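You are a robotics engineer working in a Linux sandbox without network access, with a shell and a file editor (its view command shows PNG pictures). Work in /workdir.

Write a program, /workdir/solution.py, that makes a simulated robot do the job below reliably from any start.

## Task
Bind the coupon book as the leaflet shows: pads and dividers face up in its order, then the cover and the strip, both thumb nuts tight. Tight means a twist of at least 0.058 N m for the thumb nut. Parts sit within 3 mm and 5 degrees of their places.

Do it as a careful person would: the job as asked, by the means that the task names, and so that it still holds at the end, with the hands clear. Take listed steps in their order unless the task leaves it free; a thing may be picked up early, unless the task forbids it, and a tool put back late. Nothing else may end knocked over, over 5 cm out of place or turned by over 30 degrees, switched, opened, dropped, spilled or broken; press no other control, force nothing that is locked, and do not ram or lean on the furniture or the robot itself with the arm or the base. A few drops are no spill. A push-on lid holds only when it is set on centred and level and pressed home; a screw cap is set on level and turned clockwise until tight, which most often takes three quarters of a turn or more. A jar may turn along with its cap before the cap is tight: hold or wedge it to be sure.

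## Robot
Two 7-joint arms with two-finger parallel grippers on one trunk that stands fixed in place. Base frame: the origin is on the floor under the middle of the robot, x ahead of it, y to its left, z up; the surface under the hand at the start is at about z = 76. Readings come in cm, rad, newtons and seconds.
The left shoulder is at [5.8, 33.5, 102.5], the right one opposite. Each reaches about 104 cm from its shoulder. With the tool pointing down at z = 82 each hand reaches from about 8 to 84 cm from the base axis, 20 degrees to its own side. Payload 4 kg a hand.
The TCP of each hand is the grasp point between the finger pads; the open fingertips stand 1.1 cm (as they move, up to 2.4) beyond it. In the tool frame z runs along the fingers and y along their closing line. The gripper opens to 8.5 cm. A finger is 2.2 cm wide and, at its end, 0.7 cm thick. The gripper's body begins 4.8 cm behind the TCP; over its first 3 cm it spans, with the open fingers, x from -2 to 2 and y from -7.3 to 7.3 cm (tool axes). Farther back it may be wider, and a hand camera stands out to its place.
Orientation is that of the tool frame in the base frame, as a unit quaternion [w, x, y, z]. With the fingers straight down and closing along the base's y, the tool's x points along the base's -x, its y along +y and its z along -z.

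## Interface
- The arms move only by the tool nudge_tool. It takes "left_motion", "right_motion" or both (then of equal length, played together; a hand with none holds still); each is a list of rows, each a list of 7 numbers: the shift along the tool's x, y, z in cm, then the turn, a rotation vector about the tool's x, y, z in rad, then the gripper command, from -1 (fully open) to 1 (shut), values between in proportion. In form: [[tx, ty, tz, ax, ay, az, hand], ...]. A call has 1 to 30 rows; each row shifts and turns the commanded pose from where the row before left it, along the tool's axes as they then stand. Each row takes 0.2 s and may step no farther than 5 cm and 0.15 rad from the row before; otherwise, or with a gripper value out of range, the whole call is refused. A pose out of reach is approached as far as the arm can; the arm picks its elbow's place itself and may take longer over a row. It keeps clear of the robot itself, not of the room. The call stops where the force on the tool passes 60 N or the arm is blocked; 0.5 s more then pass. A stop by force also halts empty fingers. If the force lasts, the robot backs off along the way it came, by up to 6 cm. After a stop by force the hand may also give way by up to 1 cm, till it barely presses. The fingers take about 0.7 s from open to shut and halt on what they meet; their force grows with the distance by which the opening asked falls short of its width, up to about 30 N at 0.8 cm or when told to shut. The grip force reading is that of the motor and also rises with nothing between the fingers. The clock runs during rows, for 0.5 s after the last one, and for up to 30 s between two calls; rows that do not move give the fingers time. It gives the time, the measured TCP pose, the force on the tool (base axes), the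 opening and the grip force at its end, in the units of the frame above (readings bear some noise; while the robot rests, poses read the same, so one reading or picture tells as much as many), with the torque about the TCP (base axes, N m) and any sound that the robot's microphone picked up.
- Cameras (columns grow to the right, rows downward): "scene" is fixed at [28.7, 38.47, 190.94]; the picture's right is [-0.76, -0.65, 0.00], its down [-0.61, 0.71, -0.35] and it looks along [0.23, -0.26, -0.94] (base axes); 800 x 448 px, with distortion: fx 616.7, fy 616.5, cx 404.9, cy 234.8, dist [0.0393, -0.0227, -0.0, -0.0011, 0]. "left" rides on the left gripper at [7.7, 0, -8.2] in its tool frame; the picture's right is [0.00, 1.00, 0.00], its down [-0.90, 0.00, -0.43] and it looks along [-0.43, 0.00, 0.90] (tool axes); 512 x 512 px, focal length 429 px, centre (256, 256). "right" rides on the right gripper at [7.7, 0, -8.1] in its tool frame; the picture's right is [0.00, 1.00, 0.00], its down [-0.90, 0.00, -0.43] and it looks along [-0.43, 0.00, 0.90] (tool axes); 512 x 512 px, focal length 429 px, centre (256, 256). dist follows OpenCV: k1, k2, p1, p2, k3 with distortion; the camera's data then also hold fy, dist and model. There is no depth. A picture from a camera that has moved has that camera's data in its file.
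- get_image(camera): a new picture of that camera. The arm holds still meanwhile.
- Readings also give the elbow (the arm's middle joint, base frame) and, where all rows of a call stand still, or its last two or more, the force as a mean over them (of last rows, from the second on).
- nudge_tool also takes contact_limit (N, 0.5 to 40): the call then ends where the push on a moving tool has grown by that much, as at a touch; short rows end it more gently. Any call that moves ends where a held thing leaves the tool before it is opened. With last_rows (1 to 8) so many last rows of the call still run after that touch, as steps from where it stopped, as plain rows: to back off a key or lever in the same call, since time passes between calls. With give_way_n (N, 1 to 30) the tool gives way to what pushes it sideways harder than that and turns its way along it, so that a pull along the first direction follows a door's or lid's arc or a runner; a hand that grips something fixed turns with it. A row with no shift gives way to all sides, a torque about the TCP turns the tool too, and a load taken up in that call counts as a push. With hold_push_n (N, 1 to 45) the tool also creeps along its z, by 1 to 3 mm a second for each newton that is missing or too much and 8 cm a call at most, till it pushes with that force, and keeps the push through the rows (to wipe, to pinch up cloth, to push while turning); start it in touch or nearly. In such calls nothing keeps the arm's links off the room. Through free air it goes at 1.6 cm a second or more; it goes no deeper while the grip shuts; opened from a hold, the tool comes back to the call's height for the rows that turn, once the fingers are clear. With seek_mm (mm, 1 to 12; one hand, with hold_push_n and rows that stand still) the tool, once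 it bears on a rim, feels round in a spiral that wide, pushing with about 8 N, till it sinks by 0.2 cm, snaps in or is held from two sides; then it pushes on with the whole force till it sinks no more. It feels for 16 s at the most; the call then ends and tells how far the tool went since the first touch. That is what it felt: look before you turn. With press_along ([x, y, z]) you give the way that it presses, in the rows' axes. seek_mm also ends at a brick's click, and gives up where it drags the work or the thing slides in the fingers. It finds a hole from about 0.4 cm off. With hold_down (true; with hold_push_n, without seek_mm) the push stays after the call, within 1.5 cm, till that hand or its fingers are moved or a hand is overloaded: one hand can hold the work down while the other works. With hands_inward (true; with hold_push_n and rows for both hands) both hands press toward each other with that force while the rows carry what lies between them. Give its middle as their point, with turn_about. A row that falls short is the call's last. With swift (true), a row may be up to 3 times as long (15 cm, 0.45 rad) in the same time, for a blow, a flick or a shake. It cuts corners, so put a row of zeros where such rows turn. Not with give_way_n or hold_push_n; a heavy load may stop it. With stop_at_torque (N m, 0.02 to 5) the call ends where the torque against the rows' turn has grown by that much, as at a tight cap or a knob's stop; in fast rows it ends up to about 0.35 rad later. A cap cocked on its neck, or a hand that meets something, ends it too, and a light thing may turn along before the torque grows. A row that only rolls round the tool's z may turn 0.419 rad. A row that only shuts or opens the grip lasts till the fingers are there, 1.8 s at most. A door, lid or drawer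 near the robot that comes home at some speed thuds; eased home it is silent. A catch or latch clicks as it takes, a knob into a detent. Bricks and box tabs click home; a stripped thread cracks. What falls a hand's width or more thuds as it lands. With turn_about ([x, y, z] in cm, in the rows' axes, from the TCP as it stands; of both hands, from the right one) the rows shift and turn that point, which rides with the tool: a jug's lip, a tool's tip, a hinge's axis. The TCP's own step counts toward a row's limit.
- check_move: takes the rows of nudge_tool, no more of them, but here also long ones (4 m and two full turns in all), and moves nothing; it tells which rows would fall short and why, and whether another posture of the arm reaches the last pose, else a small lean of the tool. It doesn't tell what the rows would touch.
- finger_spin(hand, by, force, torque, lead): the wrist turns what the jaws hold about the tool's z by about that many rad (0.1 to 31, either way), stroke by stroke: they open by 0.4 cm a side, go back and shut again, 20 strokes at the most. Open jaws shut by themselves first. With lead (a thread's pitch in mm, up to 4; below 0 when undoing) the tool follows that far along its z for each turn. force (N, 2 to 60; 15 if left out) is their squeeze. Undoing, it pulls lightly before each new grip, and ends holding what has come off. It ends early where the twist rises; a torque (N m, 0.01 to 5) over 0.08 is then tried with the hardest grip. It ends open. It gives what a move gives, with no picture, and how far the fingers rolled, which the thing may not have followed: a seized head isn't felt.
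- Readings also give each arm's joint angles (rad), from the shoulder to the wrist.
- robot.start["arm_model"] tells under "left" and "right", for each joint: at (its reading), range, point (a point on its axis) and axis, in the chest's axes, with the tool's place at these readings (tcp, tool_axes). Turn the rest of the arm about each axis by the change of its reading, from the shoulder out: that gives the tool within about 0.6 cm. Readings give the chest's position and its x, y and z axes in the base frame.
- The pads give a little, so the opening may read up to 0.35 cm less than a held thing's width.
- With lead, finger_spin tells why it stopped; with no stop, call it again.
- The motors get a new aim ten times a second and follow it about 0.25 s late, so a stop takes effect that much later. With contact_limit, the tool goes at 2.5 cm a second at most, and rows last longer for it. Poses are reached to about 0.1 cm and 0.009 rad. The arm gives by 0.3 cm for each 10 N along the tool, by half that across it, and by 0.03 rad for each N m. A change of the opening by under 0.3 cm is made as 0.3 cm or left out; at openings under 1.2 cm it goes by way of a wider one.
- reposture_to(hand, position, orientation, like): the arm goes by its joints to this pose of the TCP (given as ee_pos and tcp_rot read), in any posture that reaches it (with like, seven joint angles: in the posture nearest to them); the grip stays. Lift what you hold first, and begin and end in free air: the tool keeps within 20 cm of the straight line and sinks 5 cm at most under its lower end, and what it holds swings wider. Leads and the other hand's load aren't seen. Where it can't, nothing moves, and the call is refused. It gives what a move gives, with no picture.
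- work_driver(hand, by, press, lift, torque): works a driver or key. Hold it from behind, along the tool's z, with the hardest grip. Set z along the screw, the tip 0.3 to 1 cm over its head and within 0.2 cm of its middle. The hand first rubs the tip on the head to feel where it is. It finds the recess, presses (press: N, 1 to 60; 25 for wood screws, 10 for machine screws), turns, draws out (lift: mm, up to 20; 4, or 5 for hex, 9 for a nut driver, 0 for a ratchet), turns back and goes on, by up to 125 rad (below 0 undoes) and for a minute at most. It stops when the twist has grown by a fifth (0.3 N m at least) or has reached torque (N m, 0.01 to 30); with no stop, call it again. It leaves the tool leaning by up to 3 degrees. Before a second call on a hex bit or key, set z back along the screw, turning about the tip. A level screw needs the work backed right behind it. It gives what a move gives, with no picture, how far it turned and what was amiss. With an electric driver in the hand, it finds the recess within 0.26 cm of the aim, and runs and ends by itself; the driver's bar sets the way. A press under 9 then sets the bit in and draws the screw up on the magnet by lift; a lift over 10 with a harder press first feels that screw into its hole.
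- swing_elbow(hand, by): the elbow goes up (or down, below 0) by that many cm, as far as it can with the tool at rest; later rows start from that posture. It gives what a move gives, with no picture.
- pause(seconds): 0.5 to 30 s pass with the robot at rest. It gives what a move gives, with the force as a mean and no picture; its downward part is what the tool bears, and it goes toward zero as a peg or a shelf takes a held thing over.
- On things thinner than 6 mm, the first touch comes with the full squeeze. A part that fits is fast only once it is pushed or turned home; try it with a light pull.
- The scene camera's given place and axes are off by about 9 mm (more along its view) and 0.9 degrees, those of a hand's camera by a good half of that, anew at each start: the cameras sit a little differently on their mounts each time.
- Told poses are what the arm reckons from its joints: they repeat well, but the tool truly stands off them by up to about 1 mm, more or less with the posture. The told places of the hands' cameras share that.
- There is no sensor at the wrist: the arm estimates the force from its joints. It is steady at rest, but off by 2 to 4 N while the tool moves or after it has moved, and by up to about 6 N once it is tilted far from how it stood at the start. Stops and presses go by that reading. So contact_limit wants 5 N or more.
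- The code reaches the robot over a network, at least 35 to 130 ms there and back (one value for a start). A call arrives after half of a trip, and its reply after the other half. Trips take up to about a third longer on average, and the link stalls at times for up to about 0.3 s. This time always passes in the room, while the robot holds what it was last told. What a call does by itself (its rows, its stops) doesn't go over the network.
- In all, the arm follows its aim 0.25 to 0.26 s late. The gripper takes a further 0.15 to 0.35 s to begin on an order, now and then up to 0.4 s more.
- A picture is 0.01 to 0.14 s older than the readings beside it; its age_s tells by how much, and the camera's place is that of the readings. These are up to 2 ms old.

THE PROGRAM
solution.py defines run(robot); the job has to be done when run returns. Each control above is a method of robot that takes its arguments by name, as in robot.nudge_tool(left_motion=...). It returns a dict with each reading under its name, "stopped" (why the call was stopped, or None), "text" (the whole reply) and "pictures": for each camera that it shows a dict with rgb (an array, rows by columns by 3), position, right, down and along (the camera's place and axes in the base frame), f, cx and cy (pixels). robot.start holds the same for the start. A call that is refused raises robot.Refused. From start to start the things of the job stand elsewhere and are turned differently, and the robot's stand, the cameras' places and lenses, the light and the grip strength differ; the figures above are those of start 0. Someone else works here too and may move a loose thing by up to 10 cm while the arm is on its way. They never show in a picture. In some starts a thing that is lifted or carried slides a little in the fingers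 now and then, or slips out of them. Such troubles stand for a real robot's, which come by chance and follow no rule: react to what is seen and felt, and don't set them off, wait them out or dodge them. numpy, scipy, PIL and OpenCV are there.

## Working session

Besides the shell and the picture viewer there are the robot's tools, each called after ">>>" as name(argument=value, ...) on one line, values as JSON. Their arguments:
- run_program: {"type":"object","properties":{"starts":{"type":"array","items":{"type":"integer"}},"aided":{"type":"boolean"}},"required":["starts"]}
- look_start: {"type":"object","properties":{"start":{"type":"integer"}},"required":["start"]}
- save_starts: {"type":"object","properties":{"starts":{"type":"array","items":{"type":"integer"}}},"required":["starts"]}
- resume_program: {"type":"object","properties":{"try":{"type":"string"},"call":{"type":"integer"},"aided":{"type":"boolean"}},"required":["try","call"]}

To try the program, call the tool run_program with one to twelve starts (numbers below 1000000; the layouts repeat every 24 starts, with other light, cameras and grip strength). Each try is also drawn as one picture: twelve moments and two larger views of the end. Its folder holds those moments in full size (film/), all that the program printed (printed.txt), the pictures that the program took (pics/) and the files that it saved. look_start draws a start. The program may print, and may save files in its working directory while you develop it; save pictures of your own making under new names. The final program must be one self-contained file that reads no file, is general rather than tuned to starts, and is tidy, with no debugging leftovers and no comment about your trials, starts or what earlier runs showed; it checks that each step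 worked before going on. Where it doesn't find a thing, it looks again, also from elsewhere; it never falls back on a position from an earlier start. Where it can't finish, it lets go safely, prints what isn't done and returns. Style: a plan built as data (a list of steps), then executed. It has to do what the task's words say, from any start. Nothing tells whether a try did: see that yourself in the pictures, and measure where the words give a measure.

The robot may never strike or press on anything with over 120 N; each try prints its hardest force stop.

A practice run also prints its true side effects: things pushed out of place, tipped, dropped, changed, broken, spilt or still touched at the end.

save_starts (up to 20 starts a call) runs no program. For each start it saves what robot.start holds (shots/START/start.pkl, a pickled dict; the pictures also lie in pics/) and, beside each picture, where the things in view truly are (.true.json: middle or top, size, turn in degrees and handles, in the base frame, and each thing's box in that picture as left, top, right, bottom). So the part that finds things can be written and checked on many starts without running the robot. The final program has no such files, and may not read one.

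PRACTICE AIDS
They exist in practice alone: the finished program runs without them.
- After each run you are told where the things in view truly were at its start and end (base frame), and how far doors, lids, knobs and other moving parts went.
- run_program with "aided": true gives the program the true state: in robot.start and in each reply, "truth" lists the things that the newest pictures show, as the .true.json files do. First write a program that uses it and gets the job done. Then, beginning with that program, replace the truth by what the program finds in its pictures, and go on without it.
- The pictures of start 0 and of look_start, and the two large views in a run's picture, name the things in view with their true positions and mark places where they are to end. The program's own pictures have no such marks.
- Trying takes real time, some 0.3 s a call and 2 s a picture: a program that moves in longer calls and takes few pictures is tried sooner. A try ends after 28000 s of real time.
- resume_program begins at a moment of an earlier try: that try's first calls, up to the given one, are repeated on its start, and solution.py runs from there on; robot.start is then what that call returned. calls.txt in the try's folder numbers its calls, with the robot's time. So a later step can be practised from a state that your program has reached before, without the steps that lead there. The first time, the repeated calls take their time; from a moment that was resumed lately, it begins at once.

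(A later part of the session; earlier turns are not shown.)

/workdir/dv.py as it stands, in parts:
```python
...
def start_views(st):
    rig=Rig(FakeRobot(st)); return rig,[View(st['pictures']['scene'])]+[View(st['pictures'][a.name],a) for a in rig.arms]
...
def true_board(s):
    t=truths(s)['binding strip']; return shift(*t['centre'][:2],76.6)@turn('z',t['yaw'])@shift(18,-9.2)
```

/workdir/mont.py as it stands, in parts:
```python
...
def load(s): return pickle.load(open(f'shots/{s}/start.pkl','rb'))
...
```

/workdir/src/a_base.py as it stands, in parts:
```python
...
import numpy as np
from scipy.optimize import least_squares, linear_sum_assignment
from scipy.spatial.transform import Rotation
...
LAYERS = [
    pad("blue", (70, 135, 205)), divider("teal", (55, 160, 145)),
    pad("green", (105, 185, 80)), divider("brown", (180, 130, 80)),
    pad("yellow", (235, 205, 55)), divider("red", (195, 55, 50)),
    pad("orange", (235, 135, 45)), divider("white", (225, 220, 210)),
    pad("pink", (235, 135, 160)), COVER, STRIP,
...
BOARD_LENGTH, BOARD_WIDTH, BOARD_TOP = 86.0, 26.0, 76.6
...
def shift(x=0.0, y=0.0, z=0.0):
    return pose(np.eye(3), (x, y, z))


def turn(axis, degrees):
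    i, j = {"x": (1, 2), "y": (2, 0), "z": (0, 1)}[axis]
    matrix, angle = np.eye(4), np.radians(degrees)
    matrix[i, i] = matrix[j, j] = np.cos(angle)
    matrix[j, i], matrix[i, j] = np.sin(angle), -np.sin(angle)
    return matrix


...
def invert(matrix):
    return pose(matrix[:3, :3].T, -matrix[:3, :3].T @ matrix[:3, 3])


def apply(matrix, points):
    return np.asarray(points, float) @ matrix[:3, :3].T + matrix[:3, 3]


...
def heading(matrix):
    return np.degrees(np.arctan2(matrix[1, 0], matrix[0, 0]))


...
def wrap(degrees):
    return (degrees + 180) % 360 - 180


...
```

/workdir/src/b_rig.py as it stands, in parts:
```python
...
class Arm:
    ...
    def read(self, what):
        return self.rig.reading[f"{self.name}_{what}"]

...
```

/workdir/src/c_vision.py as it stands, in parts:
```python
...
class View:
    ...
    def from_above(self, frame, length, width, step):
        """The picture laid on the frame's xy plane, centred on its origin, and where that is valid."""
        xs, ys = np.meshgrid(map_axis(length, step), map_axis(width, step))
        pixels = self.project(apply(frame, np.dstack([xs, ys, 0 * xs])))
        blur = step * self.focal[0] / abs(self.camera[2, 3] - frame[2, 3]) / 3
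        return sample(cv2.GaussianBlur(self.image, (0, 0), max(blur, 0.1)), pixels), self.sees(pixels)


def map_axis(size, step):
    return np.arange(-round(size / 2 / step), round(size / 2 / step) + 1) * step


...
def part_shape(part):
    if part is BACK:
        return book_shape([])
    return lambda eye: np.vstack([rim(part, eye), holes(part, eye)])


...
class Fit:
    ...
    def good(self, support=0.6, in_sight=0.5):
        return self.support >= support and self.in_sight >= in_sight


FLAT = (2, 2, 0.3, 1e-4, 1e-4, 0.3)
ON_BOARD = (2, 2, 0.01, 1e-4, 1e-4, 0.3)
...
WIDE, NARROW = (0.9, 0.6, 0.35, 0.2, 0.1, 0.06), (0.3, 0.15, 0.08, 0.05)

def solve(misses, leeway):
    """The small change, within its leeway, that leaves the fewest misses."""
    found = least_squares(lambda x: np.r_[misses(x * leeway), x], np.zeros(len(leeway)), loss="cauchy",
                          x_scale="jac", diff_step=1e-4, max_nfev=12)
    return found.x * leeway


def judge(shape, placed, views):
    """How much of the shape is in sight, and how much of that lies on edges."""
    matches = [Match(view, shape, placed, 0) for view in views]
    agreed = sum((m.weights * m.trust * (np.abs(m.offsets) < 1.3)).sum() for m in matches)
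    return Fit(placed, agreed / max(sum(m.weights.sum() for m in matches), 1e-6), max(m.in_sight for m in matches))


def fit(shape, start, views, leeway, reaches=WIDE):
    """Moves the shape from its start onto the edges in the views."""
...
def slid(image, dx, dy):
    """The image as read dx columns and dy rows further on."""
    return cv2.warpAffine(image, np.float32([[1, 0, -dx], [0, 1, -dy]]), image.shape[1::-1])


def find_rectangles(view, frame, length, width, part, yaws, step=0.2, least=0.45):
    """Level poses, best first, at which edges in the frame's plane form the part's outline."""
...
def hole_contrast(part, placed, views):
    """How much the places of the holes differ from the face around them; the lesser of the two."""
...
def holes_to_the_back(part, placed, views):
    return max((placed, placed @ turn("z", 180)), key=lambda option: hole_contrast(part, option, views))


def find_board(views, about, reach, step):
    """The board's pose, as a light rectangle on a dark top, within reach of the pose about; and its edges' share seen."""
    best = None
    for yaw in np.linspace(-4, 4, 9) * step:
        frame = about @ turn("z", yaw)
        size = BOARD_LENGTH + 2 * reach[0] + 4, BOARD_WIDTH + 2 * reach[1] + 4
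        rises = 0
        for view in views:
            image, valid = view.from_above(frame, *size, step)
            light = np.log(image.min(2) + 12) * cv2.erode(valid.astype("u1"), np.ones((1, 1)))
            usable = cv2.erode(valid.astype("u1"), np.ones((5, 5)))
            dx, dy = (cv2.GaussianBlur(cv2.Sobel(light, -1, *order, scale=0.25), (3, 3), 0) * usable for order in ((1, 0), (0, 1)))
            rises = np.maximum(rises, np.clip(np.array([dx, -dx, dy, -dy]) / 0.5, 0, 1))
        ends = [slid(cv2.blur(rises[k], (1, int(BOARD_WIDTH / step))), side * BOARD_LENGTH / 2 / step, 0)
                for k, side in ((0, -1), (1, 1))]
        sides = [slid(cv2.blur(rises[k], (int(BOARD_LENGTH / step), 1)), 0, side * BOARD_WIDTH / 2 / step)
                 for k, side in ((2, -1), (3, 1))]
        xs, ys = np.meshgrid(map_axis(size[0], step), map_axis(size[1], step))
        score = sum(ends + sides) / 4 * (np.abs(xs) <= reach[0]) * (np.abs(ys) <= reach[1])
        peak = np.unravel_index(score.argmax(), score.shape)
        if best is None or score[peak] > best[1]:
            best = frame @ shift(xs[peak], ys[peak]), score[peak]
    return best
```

View /workdir/start0/pics/000_scene.png

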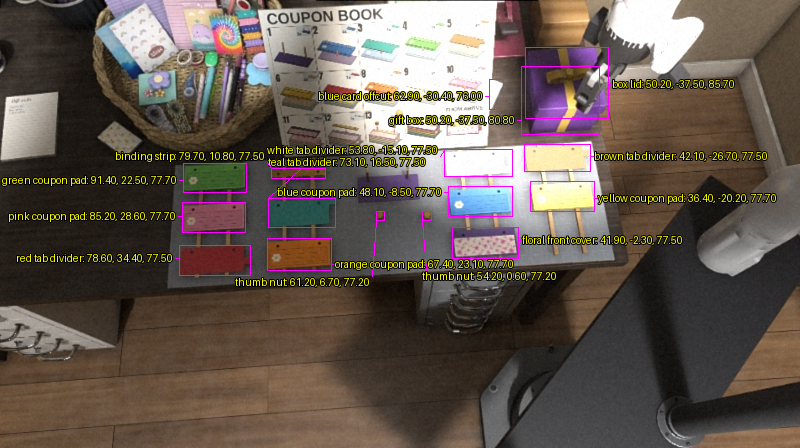

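```bash
cd /workdir; cat tmp/aided_stack14.py; echo ------; cat solution.py; cat mm.py sel.py crop.py; python - <<'E'
import pickle
st=pickle.load(open('shots/0/start.pkl','rb')); print(st.keys()); print(st['arm_model']['left'])
E
```

```text
import numpy as np, cv2, pickle, time
from scipy.spatial.transform import Rotation as Rot
np.set_printoptions(precision=3,suppress=True,linewidth=200)
def q2R(q): return Rot.from_quat([q[1],q[2],q[3],q[0]]).as_matrix()
def G(w): return float(np.clip(1-w/4.26,-1,1))
def tip(w): return 1.05+np.sqrt(5.715**2-(w/2-0.49)**2)-4.304
class X:
    def __init__(s,robot):
        s.r=robot; s.last=robot.start; s.grip={'left':-1,'right':-1}; s.log=[]; s.n=0; s.poses=[]
    def pose(s,h): return np.array(s.last[h+'_ee_pos']),q2R(s.last[h+'_tcp_rot'])
    def rows(s,h,p,R,grip=None,step=4.0,ang=0.14):
        p0,R0=s.pose(h); rv=Rot.from_matrix(R0.T@R).as_rotvec()
        n=int(max(1,np.ceil(np.linalg.norm(p-p0)/step),np.ceil(np.linalg.norm(rv)/ang)))
        g=s.grip[h] if grip is None else grip
        s.grip[h]=g
        out=[];Rc=R0
        for i in range(n):
            out.append([*map(float,Rc.T@(p-p0)/n),*map(float,rv/n),float(g)]); Rc=Rc@Rot.from_rotvec(rv/n).as_matrix()
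        return out
    def rep(s,h,what,p=None,R=None):
        q,Q=s.pose(h)
        e='' if p is None else f"err {q-p} rot {np.degrees(Rot.from_matrix(Q@R.T).as_rotvec()).round(2)}"
        print(what,h[0],q,e,'F',s.last[h+'_wrist_force'],'M',s.last[h+'_moment'],'w',s.last[h+'_width'],s.last[h+'_grip_force'],'stop',s.last['stopped'],'q',np.round(s.last[h+'_joint angles'],2),s.last.get('sound',''),'t',s.last['time_s'])
        ex=[k for k in s.last if not k.startswith(('left_','right_','chest','left joints','right joints')) and k not in('stopped','text','time_s','truth','pictures')]
        if ex: print('   EXTRA',{k:s.last[k] for k in ex})
    def move(s,h,p,R,grip=None,step=4.0,still=0,**k):
        p=np.array(p,float)
        rows=s.rows(h,p,R,grip,step)+[[0]*6+[float(s.grip[h])]]*still
        for i in range(0,len(rows),30):
            s.last=s.r.nudge_tool(**{h+'_motion':rows[i:i+30]},**k)
            if s.last['stopped']: break
        s.rep(h,'move',p,R)
        return s.last
    def hand(s,h,w,n=1):
        s.grip[h]=G(w); s.last=s.r.nudge_tool(**{h+'_motion':[[0]*6+[G(w)]]*n}); s.rep(h,f'hand {w}')
    def pic(s,h,tag=''):
        r=s.r.get_image(camera=h)
        s.log.append((tag,h,r,s.last)); pickle.dump(s.log,open('log.pkl','wb'))
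        s.truth={t['name']:t for t in r.get('truth',[])}
        return r
def frame(yaw_deg):
    a=np.radians(yaw_deg); return np.array([[np.cos(a),-np.sin(a),0],[np.sin(a),np.cos(a),0],[0,0,1]])
def tool(B,az,tilt=0,roll=0):
    """camera side (tool x) toward azimuth az in the board frame; tilt leans the wrist toward the camera side"""
    R=frame(az)@np.diag([1,-1,-1.])
    return B@R@Rot.from_euler('x',roll,degrees=True).as_matrix()@Rot.from_euler('y',-tilt,degrees=True).as_matrix()
def run(robot):
    x=X(robot); h='left'; x.grip[h]=G(6.4)
    o=np.array([48.72,58.99,0]); B=frame(-90)
    W=lambda u,v,z: o+B@np.array([u,v,z])
    x.move('right',[30,-45,110],x.pose('right')[1])
    x.move(h,W(0,-10,100),tool(B,180))
    top=76.85
    for name,u,v,wd,th,ou,tl,ro in [('blue',36,-8.7,5.4,.6,0,0,0),('teal',0,-8.7,5.4,.2,0,0,0),('green',-16.5,0,5.4,.6,4.5,30,7),('brown',52.5,0,5.4,.2,0,0,5),('yellow',52.5,-8.7,5.4,.6,0,0,0),('red',-16.5,-17.4,5.4,.2,0,0,0),('orange',0,-17.4,5.4,.6,0,0,0),('white',36,0,5.4,.2,0,0,5),('pink',-16.5,-8.7,5.4,.6,0,0,0),('cover',36,-17.4,5.6,.25,0,0,0),('strip',0,0,1.5,.3,0,0,0)]:
        print('==',name)
        R=tool(B,180,-tl,-ro)
        cs=np.array([[a*1.1,b*wd/2+c*b*.7,tip(wd)] for a in(-1,1) for b in(-1,1) for c in (0,1)])@R.T
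        low=cs[:,2].min(); k=cs[:,2].argmin()
        zl=76.75 if ro else 77.1 if not tl else 76.9
        P=W(u+ou,v,zl-low); mid=P+R[:,2]*(P[2]-77.6)/-R[2,2]; P[:2]+=W(u+ou,v,0)[:2]-mid[:2]
        x.move(h,P-R[:,2]*9,R,grip=G(wd+.9))
        x.move(h,P-R[:,2]*2,R)
        x.move(h,P,R,step=.5,contact_limit=10); x.hand(h,wd-(.9 if th>.2 else .9))
        off=x.pose(h)[0]-W(u,v,77.4)
        x.move(h,P+[0,0,2]-B[:,1]*.5,R,step=2);x.move(h,W(u,v-2,84)+off,R,step=2);x.move(h,W(18,-11,84)+off,R,step=3)
        r=x.pic(h,'hover '+name)
        tt={t['name']:t for t in r['truth']}; pc=[t for n,t in tt.items() if name in n and n!='back cover'][0]
        print(pc,tt.get('back cover'))
        if x.last[h+'_grip_force']<5: return
        pv=-4.2+(1.8 if name=='strip' else 0)
        c=np.array(pc['centre'])-(B[:,0]*.6 if th==.2 else 0); e=(x.pose(h)[0]-c)[:2]-off[:2]; print('in hand shift',e)
        if np.abs(e).max()>.1: off[:2]+=e
        for du,dv in [(0,0),(.1,0),(-.1,0),(0,.1),(0,-.1),(0,.2),(0,-.2)]:
            x.move(h,W(18+du,pv+dv,83)+off,R,step=2); x.move(h,W(18+du,pv+dv,82.3)+off,R,step=.15)
            x.move(h,W(18+du,pv+dv,81.3)+off,R,step=.1,contact_limit=6)
            if not x.last['stopped']: break
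        else: return
        if x.last[h+'_grip_force']<5: return
        x.move(h,W(18+du,pv+dv,top+0.1+(77.4-zl))+off,R,step=.4,contact_limit=8)
        x.hand(h,wd+1); top+=th
        x.move(h,W(18,-4.2,85)+off,R,step=2)
    r=x.pic(h,'after '+name)
    print([(t['name'],t['centre'],t['yaw'],t['tilt']) for t in r['truth']])
------
import numpy as np, cv2, pickle, time
from scipy.spatial.transform import Rotation as Rot
np.set_printoptions(precision=3,suppress=True,linewidth=200)
def q2R(q): return Rot.from_quat([q[1],q[2],q[3],q[0]]).as_matrix()
def G(w): return float(np.clip(1-w/4.26,-1,1))
def tip(w): return 1.05+np.sqrt(5.715**2-(w/2-0.49)**2)-4.304
class X:
    def __init__(s,robot):
        s.r=robot; s.last=robot.start; s.grip={'left':-1,'right':-1}; s.log=[]; s.n=0; s.poses=[]
    def pose(s,h): return np.array(s.last[h+'_ee_pos']),q2R(s.last[h+'_tcp_rot'])
    def rows(s,h,p,R,grip=None,step=4.0,ang=0.14):
        p0,R0=s.pose(h); rv=Rot.from_matrix(R0.T@R).as_rotvec()
        n=int(max(1,np.ceil(np.linalg.norm(p-p0)/step),np.ceil(np.linalg.norm(rv)/ang)))
        g=s.grip[h] if grip is None else grip
        s.grip[h]=g
        out=[];Rc=R0
        for i in range(n):
            out.append([*map(float,Rc.T@(p-p0)/n),*map(float,rv/n),float(g)]); Rc=Rc@Rot.from_rotvec(rv/n).as_matrix()
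        return out
    def rep(s,h,what,p=None,R=None):
        q,Q=s.pose(h)
        e='' if p is None else f"err {q-p} rot {np.degrees(Rot.from_matrix(Q@R.T).as_rotvec()).round(2)}"
        print(what,h[0],q,e,'F',s.last[h+'_wrist_force'],'M',s.last[h+'_moment'],'w',s.last[h+'_width'],s.last[h+'_grip_force'],'stop',s.last['stopped'],'q',np.round(s.last[h+'_joint angles'],2),s.last.get('sound',''),'t',s.last['time_s'])
        ex=[k for k in s.last if not k.startswith(('left_','right_','chest','left joints','right joints')) and k not in('stopped','text','time_s','truth','pictures')]
        if ex: print('   EXTRA',{k:s.last[k] for k in ex})
    def move(s,h,p,R,grip=None,step=4.0,still=0,**k):
        p=np.array(p,float)
        rows=s.rows(h,p,R,grip,step)+[[0]*6+[float(s.grip[h])]]*still
        for i in range(0,len(rows),30):
            s.last=s.r.nudge_tool(**{h+'_motion':rows[i:i+30]},**k)
            if s.last['stopped']: break
        s.rep(h,'move',p,R)
        return s.last
    def hand(s,h,w,n=1):
        s.grip[h]=G(w); s.last=s.r.nudge_tool(**{h+'_motion':[[0]*6+[G(w)]]*n}); s.rep(h,f'hand {w}')
    def pic(s,h,tag=''):
        r=s.r.get_image(camera=h)
        s.log.append((tag,h,r,s.last)); pickle.dump(s.log,open('log.pkl','wb'))
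        s.truth={t['name']:t for t in r.get('truth',[])}
        return r
def frame(yaw_deg):
    a=np.radians(yaw_deg); return np.array([[np.cos(a),-np.sin(a),0],[np.sin(a),np.cos(a),0],[0,0,1]])
def tool(B,az,tilt=0,roll=0):
    """camera side (tool x) toward azimuth az in the board frame; tilt leans the wrist toward the camera side"""
    R=frame(az)@np.diag([1,-1,-1.])
    return B@R@Rot.from_euler('x',roll,degrees=True).as_matrix()@Rot.from_euler('y',-tilt,degrees=True).as_matrix()
def tr(x,h,tag):
    r=x.pic(h,tag); print('   TRUTH',[(t['name'],t['centre'],t['yaw'],t['tilt'],t['foot_top_z']) for t in r['truth'] if ('nut' in t['name'] and t['centre'][2]>79) or 'back' in t['name']])
def run(robot):
    x=X(robot); h='left'; g=1.0; go=G(2.4); D=[]
    def nd(rows,**k): x.last=robot.nudge_tool(left_motion=rows,**k); return x.last
    nd([[0]*6+[go]]); x.grip[h]=go
    p,R=x.pose(h); x.move(h,[46.3,44.92,83.75],R,step=.3)
    for k in range(2):
        nd([[0]*6+[g]])
        for j in range(7):
            m=[nd([[0,0,0,0,0,.025,g]])['left_moment'][2] for i in range(25)]; L=x.last
            print(k,j,'mean %.3f sd %.3f'%(np.mean(m),np.std(m)),L['left_grip_force'],L['left_ee_pos'],L['left_joint angles'][6],L['stopped'],L['time_s'],[l for l in L['text'].split('\n') if 'sound' in l]); tr(x,h,'st')
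        nd([[0]*6+[go]]); nd([[0,0,0,0,0,-.175,go]]*25)
    for j in range(2):
        m=[nd([[0,0,0,0,0,.025,go]])['left_moment'][2] for i in range(25)];print('open mean %.3f sd %.3f'%(np.mean(m),np.std(m)))
    print(nd([[0,0,-3,0,0,0,go]])['left_ee_pos'])
    for d in (.004,.006,.014,.016):
        for k in range(3): L=nd([[0,0,-d,0,0,0,go]]*30)
        print(d,d*90,L['left_ee_pos'])
    for d in (.004,.014):
        for k in range(60): L=nd([[0,0,-d,0,0,0,go]])
        print('single',d,d*60,L['left_ee_pos'])
import sys,cv2,numpy as np
# usage: mm.py cols scale files...
c=int(sys.argv[1]); s=float(sys.argv[2]); fs=sys.argv[3:]
ims=[cv2.imread(f) for f in fs]
ims=[cv2.resize(i,None,fx=s,fy=s,interpolation=cv2.INTER_CUBIC if s>1 else cv2.INTER_AREA) for i in ims]
H=max(i.shape[0] for i in ims);Wd=max(i.shape[1] for i in ims)
out=np.zeros((H*((len(ims)+c-1)//c),Wd*c,3),np.uint8)
for k,(i,f) in enumerate(zip(ims,fs)):
    i=i.copy(); cv2.putText(i,f.split('/')[-1][:-4],(3,14),0,.5,(0,255,0),1)
    out[k//c*H:k//c*H+i.shape[0],k%c*Wd:k%c*Wd+i.shape[1]]=i
cv2.imwrite('/workdir/tmp/a.png',out)
import pickle,sys,cv2,numpy as np
log=pickle.load(open(sys.argv[1]+'/log.pkl','rb')); key=sys.argv[2]; c=int(sys.argv[3]); s=float(sys.argv[4])
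ims=[]
for i,(tag,h,r,l) in enumerate(log):
    if any(k in tag for k in key.split(',')):
        im=cv2.resize(r['pictures'][h]['rgb'][:,:,::-1],None,fx=s,fy=s,interpolation=cv2.INTER_AREA if s<1 else cv2.INTER_CUBIC); cv2.putText(im,f'{i} {tag}',(3,14),0,.5,(0,255,0),1); ims.append(im)
while len(ims)%c: ims.append(ims[0]*0)
cv2.imwrite('/workdir/tmp/a.png',np.vstack([np.hstack(ims[i:i+c]) for i in range(0,len(ims),c)]))
import sys,cv2,numpy as np
# usage: crop.py cols scale half file:x:y ...
c=int(sys.argv[1]); s=float(sys.argv[2]); r=int(sys.argv[3])
ims=[]
for a in sys.argv[4:]:
    f,x,y=a.split(':'); im=cv2.imread(f); x=int(x);y=int(y)
    im=cv2.copyMakeBorder(im,r,r,r,r,cv2.BORDER_CONSTANT)[y:y+2*r,x:x+2*r]
    ims.append(cv2.resize(im,None,fx=s,fy=s,interpolation=cv2.INTER_CUBIC))
while len(ims)%c: ims.append(ims[0]*0)
cv2.imwrite('/workdir/tmp/a.png',np.vstack([np.hstack(ims[i:i+c]) for i in range(0,len(ims),c)]))
dict_keys(['stopped', 'text', 'time_s', 'left_ee_pos', 'left_tcp_rot', 'left_wrist_force', 'left_moment', 'left_width', 'left_grip_force', 'left_joint angles', 'left_elbow', 'right_ee_pos', 'right_tcp_rot', 'right_wrist_force', 'right_moment', 'right_width', 'right_grip_force', 'right_joint angles', 'right_elbow', 'chest position', 'chest axes', 'pictures', 'arm_model'])
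{'at': [-0.46164, 0.41486, 0.43494, 1.36624, -0.17279, 1.39766, -2.24746], 'range': [[-3.05433, 3.05433], [-2.19911, 2.19911], [-3.05433, 3.05433], [0.03491, 2.53073], [-3.05433, 3.05433], [-2.04204, 2.04204], [-3.05433, 3.05433]], 'point': [[6.0, 33.0, -12.84], [5.76, 33.48, 0.0], [13.07, 37.83, 19.25], [21.14, 41.2, 38.4], [34.48, 56.79, 34.7], [41.03, 64.92, 32.88], [41.04, 64.91, 16.14]], 'axis': [[0.0, 0.0, -1.0], [-0.4454, 0.8953, 0.0], [0.3609, 0.1796, 0.9152], [-0.7492, 0.6402, 0.1698], [0.6171, 0.7678, -0.172], [-0.7794, 0.6265, 0.0004], [-0.0002, 0.0004, -1.0]], 'slides': [False, False, False, False, False, False, False], 'tcp': [41.04, 64.92, 1.93], 'tool_axes': [[-1.0, 0.0005, 0.0002], [0.0005, 1.0, 0.0004], [-0.0002, 0.0004, -1.0]]}
```

```bash
cd /workdir; cat t2.py | head -70; python sel.py runs/010_start14 'hover' 4 0.75; ls runs runs/010_start14 | head -50
```

```text
from vis0 import *; from lib0 import *
import sys
log=[l for l in pickle.load(open('runs/005_start9/log.pkl','rb')) if l[0]=='cal']
mode=sys.argv[1]
M0=T(np.array([[0,1,0],[-np.cos(.4451),0,-np.sin(.4451)],[-np.sin(.4451),0,np.cos(.4451)]]).T,(7.7,0,-8.1))
views=[]
for tag,h,r,l in log:
    c=r['pictures'][h]; 
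    C=camT(c) if mode=='cam' else T(camT(c)[:3,:3]@M0[:3,:3].T,l[h+'_ee_pos'])@M0
    views.append((cv2.GaussianBlur(c['rgb'].astype('f4'),(0,0),.6),C))
def model(g,eye):
    th,pu,pv,pr,H,ch,tr=g
    E=[];lab=[]
    cs=np.array([[-6.2,-2.8],[6.2,-2.8],[6.2,2.8],[-6.2,2.8]])
    for i in range(4):
        a,b=cs[i],cs[(i+1)%4]; n=np.array([b[1]-a[1],a[0]-b[0]]); z=0 if (eye[:2]-a)@n>0 else th
        E.append(seg([*a,z],[*b,z]));lab+= [i]*len(E[-1][0])
    for u in(-pu,pu):
        c=np.array([u,pv]); d=eye[:2]-c; an=np.arctan2(d[1],d[0])
        for sg in(-1,1):
            e=c+pr*np.array([np.cos(an+sg*np.pi/2),np.sin(an+sg*np.pi/2)])
            E.append((np.c_[np.tile(e,(20,1)),np.linspace(th+.2,H-.4,20)],np.tile([0,0,1.],(20,1))));lab+=[4]*20
        E.append(ring([*c,th],pr,an-1.3,an+1.3,8));lab+=[5]*8
        E.append(ring([*c,H],tr,an+np.pi-.8,an+np.pi+.8,6));lab+=[6]*6
    return np.vstack([e[0] for e in E]),np.vstack([e[1] for e in E]),np.array(lab)
x=np.r_[np.zeros(6),44.5,36,76.6,-np.pi/2,.3,4,1.9,.25,5.4,.1,.17]
def geo(x,C,eye=None):
    O=Tv(np.r_[x[6:9],0,0,x[9]]); M=inv(C@Tv(x[:6]))@O
    e=inv(M)[:3,3] if eye is None else eye
    P,t,lab=model(x[10:],e); p=proj(ap(M,P)); q=proj(ap(M,P+.01*t))-p; q/=np.linalg.norm(q,axis=1)[:,None]
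    return p,np.c_[q[:,1],-q[:,0]],lab,e
for rng in (25,20,12,8,5,3,3,3):
    obs=[]
    for img,C in views:
        p,n,lab,e=geo(x,C); s,w=measure(img,p,n,rng); ok=(w>4)&(p>3).all(1)&(p<508).all(1)
        if rng>6: ok&=lab<4
        obs.append((p+s[:,None]*n,n,ok,e,lab))
    x0=x.copy()
    def res(x): return np.concatenate([((geo(x,C,o[3])[0]-o[0])*o[1]).sum(1)[o[2]] for (img,C),o in zip(views,obs)]+[(x-x0)[10:]*(300 if rng>6 else 1)])
    x=least_squares(res,x,loss='cauchy',f_scale=max(.5,rng/6),max_nfev=15).x
    print(rng,x[:3],np.degrees(x[3:6]),x[6:9],np.degrees(x[9]),x[10:],np.median(np.abs(res(x))))
ims=[]
for (img,C),o in zip(views,obs):
    def r1(d):
        y=x.copy();y[6:10]+=d; return ((geo(y,C,o[3])[0]-o[0])*o[1]).sum(1)[o[2]]
    d=least_squares(r1,np.zeros(4),loss='cauchy',f_scale=.5).x
    print('view off',d[:3],np.degrees(d[3]).round(2),np.median(np.abs(r1(d))).round(2),[np.median(r1(d)[o[4][o[2]]==k]).round(2) for k in range(7)])
runs:
003_start8
004_start8
005_start9
006_start9
007_start9
008_start9
009_start9
010_start14
011_start14
012_start14
013_start14
014_start14
015_start14
016_start14

runs/010_start14:
calls.txt
film
film.png
log.pkl
pics
printed.txt
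solution.py
```

View /workdir/tmp/a.png

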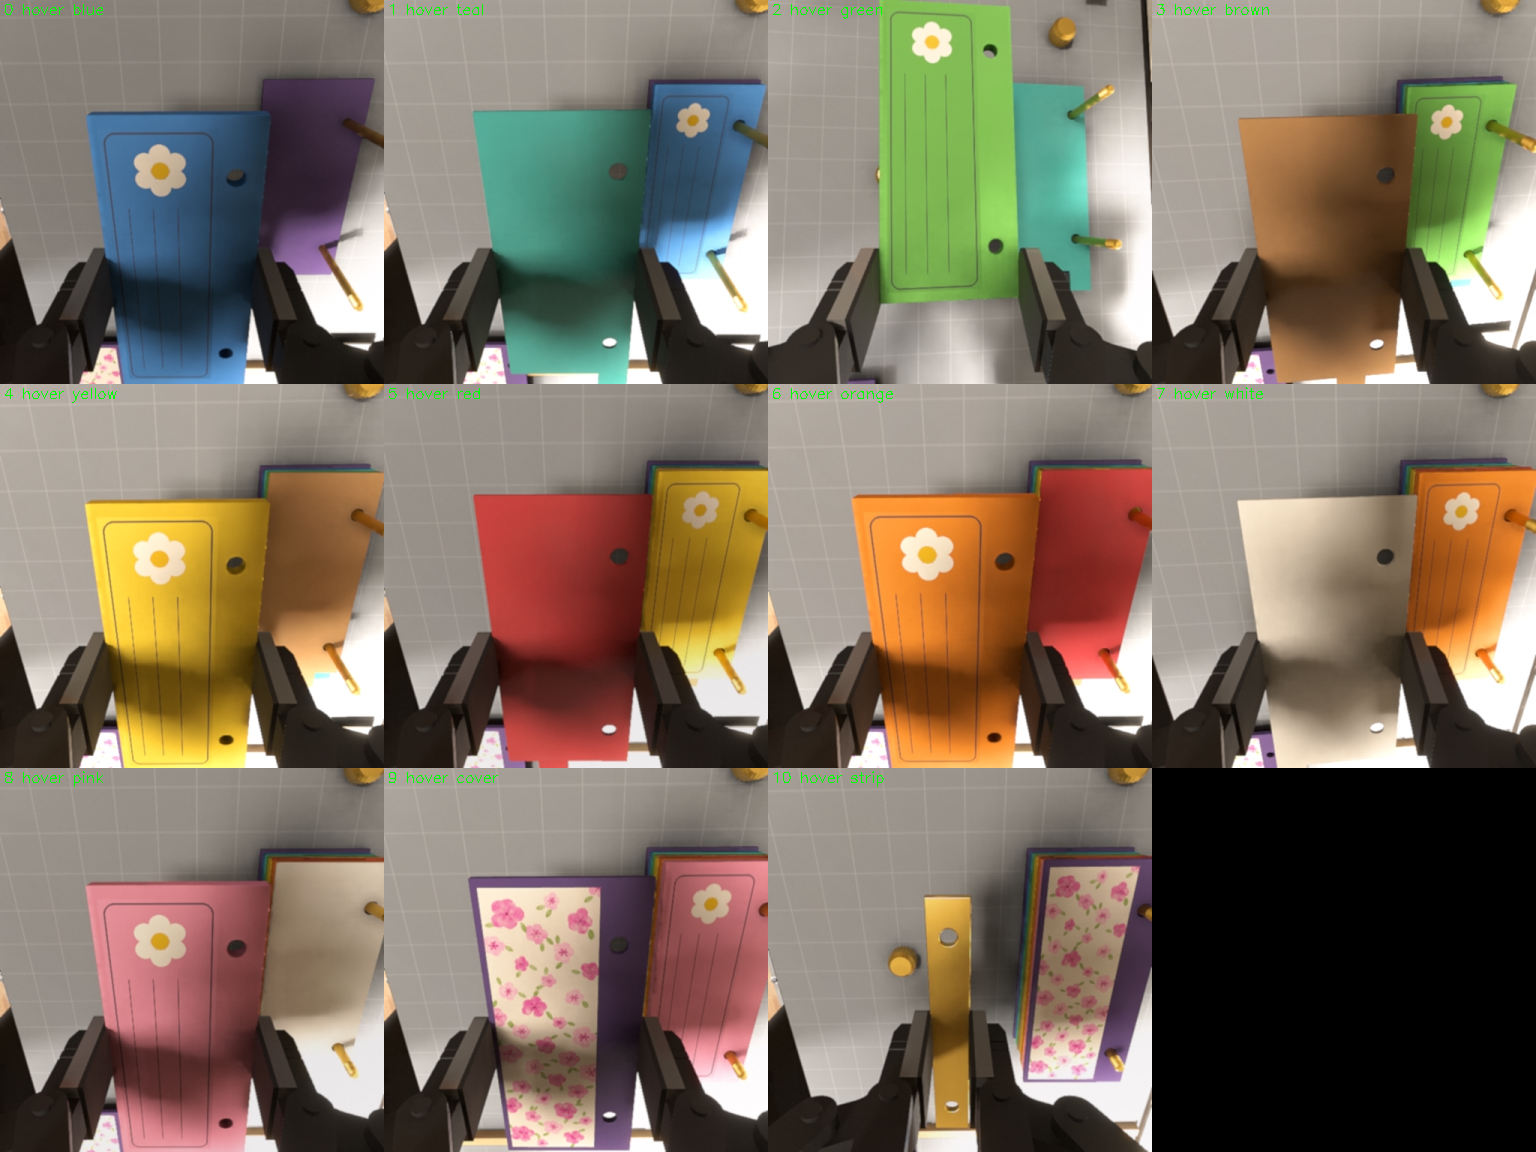

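```bash
cd /workdir; python - <<'E'
import re
s=open('src/c_vision.py').read()
a=s.index('def solve(misses'); b=s.index('def judge(')
s=s[:a]+s[b:]
a=s.index('def find_board(')
s=s[:a]+'''def holed_cards(view, frame, length, width):
    """The cards with two holes, of about a pad's size, that lie near the frame's plane."""
    part, shape = LAYERS[0], part_shape(LAYERS[0])
    fits = [fit(shape, holes_to_the_back(part, rough, [view]), [view], FLAT, NARROW)
            for rough in find_rectangles(view, frame, length, width, part, range(0, 180, 4), 0.25)[:14]]
    return [f.pose for f in fits if f.good(0.92) and hole_contrast(part, f.pose, [view]) > 0.25]


def find_board(views, about, reach, step):
    """The board, a light rectangle on a dark top, within reach of the pose about; and how much of its rim shows."""
    size = BOARD_LENGTH + 2 * reach[0] + 4, BOARD_WIDTH + 2 * reach[1] + 4
    rises = 0
    for view in views:
        image, valid = view.from_above(about, *size, step)
        light = np.log(image.min(2) + 12)
        usable = cv2.erode(valid.astype("u1"), np.ones((5, 5)))
        dx, dy = (cv2.GaussianBlur(cv2.Sobel(light, -1, *order, scale=0.25), (5, 5), 0) * usable
                  for order in ((1, 0), (0, 1)))
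        rises = np.maximum(rises, np.clip(np.array([dx, -dx, dy, -dy]) / 0.5, 0, 1))
    ends = [slid(cv2.blur(rises[k], (1, int(BOARD_WIDTH / step))), side * BOARD_LENGTH / 2 / step, 0)
            for k, side in ((0, -1), (1, 1))]
    sides = [slid(cv2.blur(rises[k], (int(BOARD_LENGTH / step), 1)), 0, side * BOARD_WIDTH / 2 / step)
             for k, side in ((2, -1), (3, 1))]
    xs, ys = np.meshgrid(map_axis(size[0], step), map_axis(size[1], step))
    score = sum(ends + sides) / 4 * (np.abs(xs) <= reach[0]) * (np.abs(ys) <= reach[1])
    peak = np.unravel_index(score.argmax(), score.shape)
    return about @ shift(xs[peak], ys[peak]), score[peak]


def board_around(cards, views):
    """The board on which these cards lie, or None where they say too little."""
    if len(cards) < 2:
        return None
    headings = np.array([heading(card) for card in cards])
    apart = wrap(2 * (headings[:, None] - headings)) / 2
    chief = (np.abs(apart) < 5).sum(0).argmax()
    agreed = np.abs(apart[:, chief]) < 5
    middle = np.mean([card[:2, 3] for card in cards], 0, where=agreed[:, None])
    about = shift(*middle, BOARD_TOP) @ turn("z", headings[chief] + np.median(apart[agreed, chief]))
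    if about[:2, 1] @ middle < 0:
        about = about @ turn("z", 180)
    places = apply(invert(about), [card[:3, 3] for card in cards])[agreed, :2]
    about = about @ shift(*(places.max(0) + places.min(0)) / 2)
    board, rim_seen = find_board(views, about, (BOARD_LENGTH / 2, BOARD_WIDTH / 2) - np.ptp(places, axis=0) / 2, 0.4)
    return board if agreed.sum() >= 2 and rim_seen > 0.3 else None
'''
s=s.replace('FLAT = (2, 2, 0.3,','FLAT = (2, 2, 0.5,')
open('src/c_vision.py','w').write(s)
s=open('src/a_base.py').read().replace('import least_squares, linear','import linear'); open('src/a_base.py','w').write(s)
E
cat > tmp/t_board.py <<'E'
exec(open('/workdir/dv.py').read())
fb=find_board
def find_board(*a):
    global sc
    r=fb(*a); sc=r[1]; return r
for s in range(int(sys.argv[1]),28,2):
    st=pickle.load(open(f'shots/{s}/start.pkl','rb')); rig,views=start_views(st); t0=time.time(); B=true_board(s)
    cs=[holed_cards(v,shift(50,25,77.8),100,160) for v in views]
    b=board_around(sum(cs,[]),views); 
    L=invert(B)@b if b is not None else np.eye(4)*np.nan
    print(s,'%.1fs'%(time.time()-t0),[len(c) for c in cs],L[:2,3],'%.1f'%heading(L),'%.2f'%sc,flush=True)
E
export OMP_NUM_THREADS=1; python tmp/t_board.py 0 > tmp/o0 & python tmp/t_board.py 1 > tmp/o1; wait; sort -n tmp/o0 tmp/o1
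```

```text
0 4.9s [7, 0, 3] [-1.08  0.9 ] -0.2 0.75
1 4.9s [8, 2, 1] [-0.31  0.55] 0.6 0.76
2 7.6s [7, 2, 3] [ 1.75 -0.57] -0.0 0.73
3 6.0s [7, 0, 4] [-0.13  2.39] -0.1 0.60
4 4.8s [4, 1, 1] [0.7  0.42] 0.0 0.66
5 6.6s [7, 0, 2] [-0.87  1.16] -0.5 0.63
6 7.2s [2, 3, 1] [ 0.78 -1.04] -0.1 0.59
7 4.8s [9, 1, 4] [-1.09 -0.28] 0.2 0.68
8 8.8s [3, 1, 1] [-0.78 -2.61] -1.3 0.57
9 8.7s [2, 4, 4] [ 1.96 -2.46] -0.1 0.54
10 6.3s [4, 0, 1] [2.   1.24] -0.5 0.48
11 4.5s [9, 0, 4] [2.83 1.66] 0.2 0.53
12 5.9s [6, 0, 3] [-1.15 -2.58] 0.4 0.69
13 8.5s [7, 1, 4] [ 1.33 -1.32] 0.0 0.74
14 9.2s [3, 2, 2] [ 0.56 -1.1 ] 0.5 0.50
15 4.9s [9, 1, 3] [ 1.52 -0.64] 0.1 0.58
16 11.3s [2, 2, 1] [-1.54  0.11] 0.0 0.56
17 10.5s [6, 3, 1] [0.65 0.44] -0.1 0.61
18 8.8s [3, 5, 1] [-0.18 -3.49] -0.2 0.52
19 7.4s [8, 0, 3] [0.1  1.03] -0.5 0.66
20 5.9s [5, 0, 4] [-0.64 -2.25] 0.4 0.54
21 6.2s [7, 0, 4] [ 0.31 -0.04] -0.1 0.65
22 11.3s [3, 3, 2] [0.48 1.66] 0.2 0.79
23 6.0s [10, 0, 3] [-1.69  1.72] -0.4 0.77
24 9.6s [7, 2, 3] [-0.39  1.81] -0.1 0.61
25 6.3s [7, 0, 2] [ 0.64 -1.39] 0.8 0.70
26 7.3s [7, 1, 4] [0.74 1.46] 0.1 0.64
27 7.0s [3, 1, 3] [ 0.36 -1.28] -0.1 0.44
```

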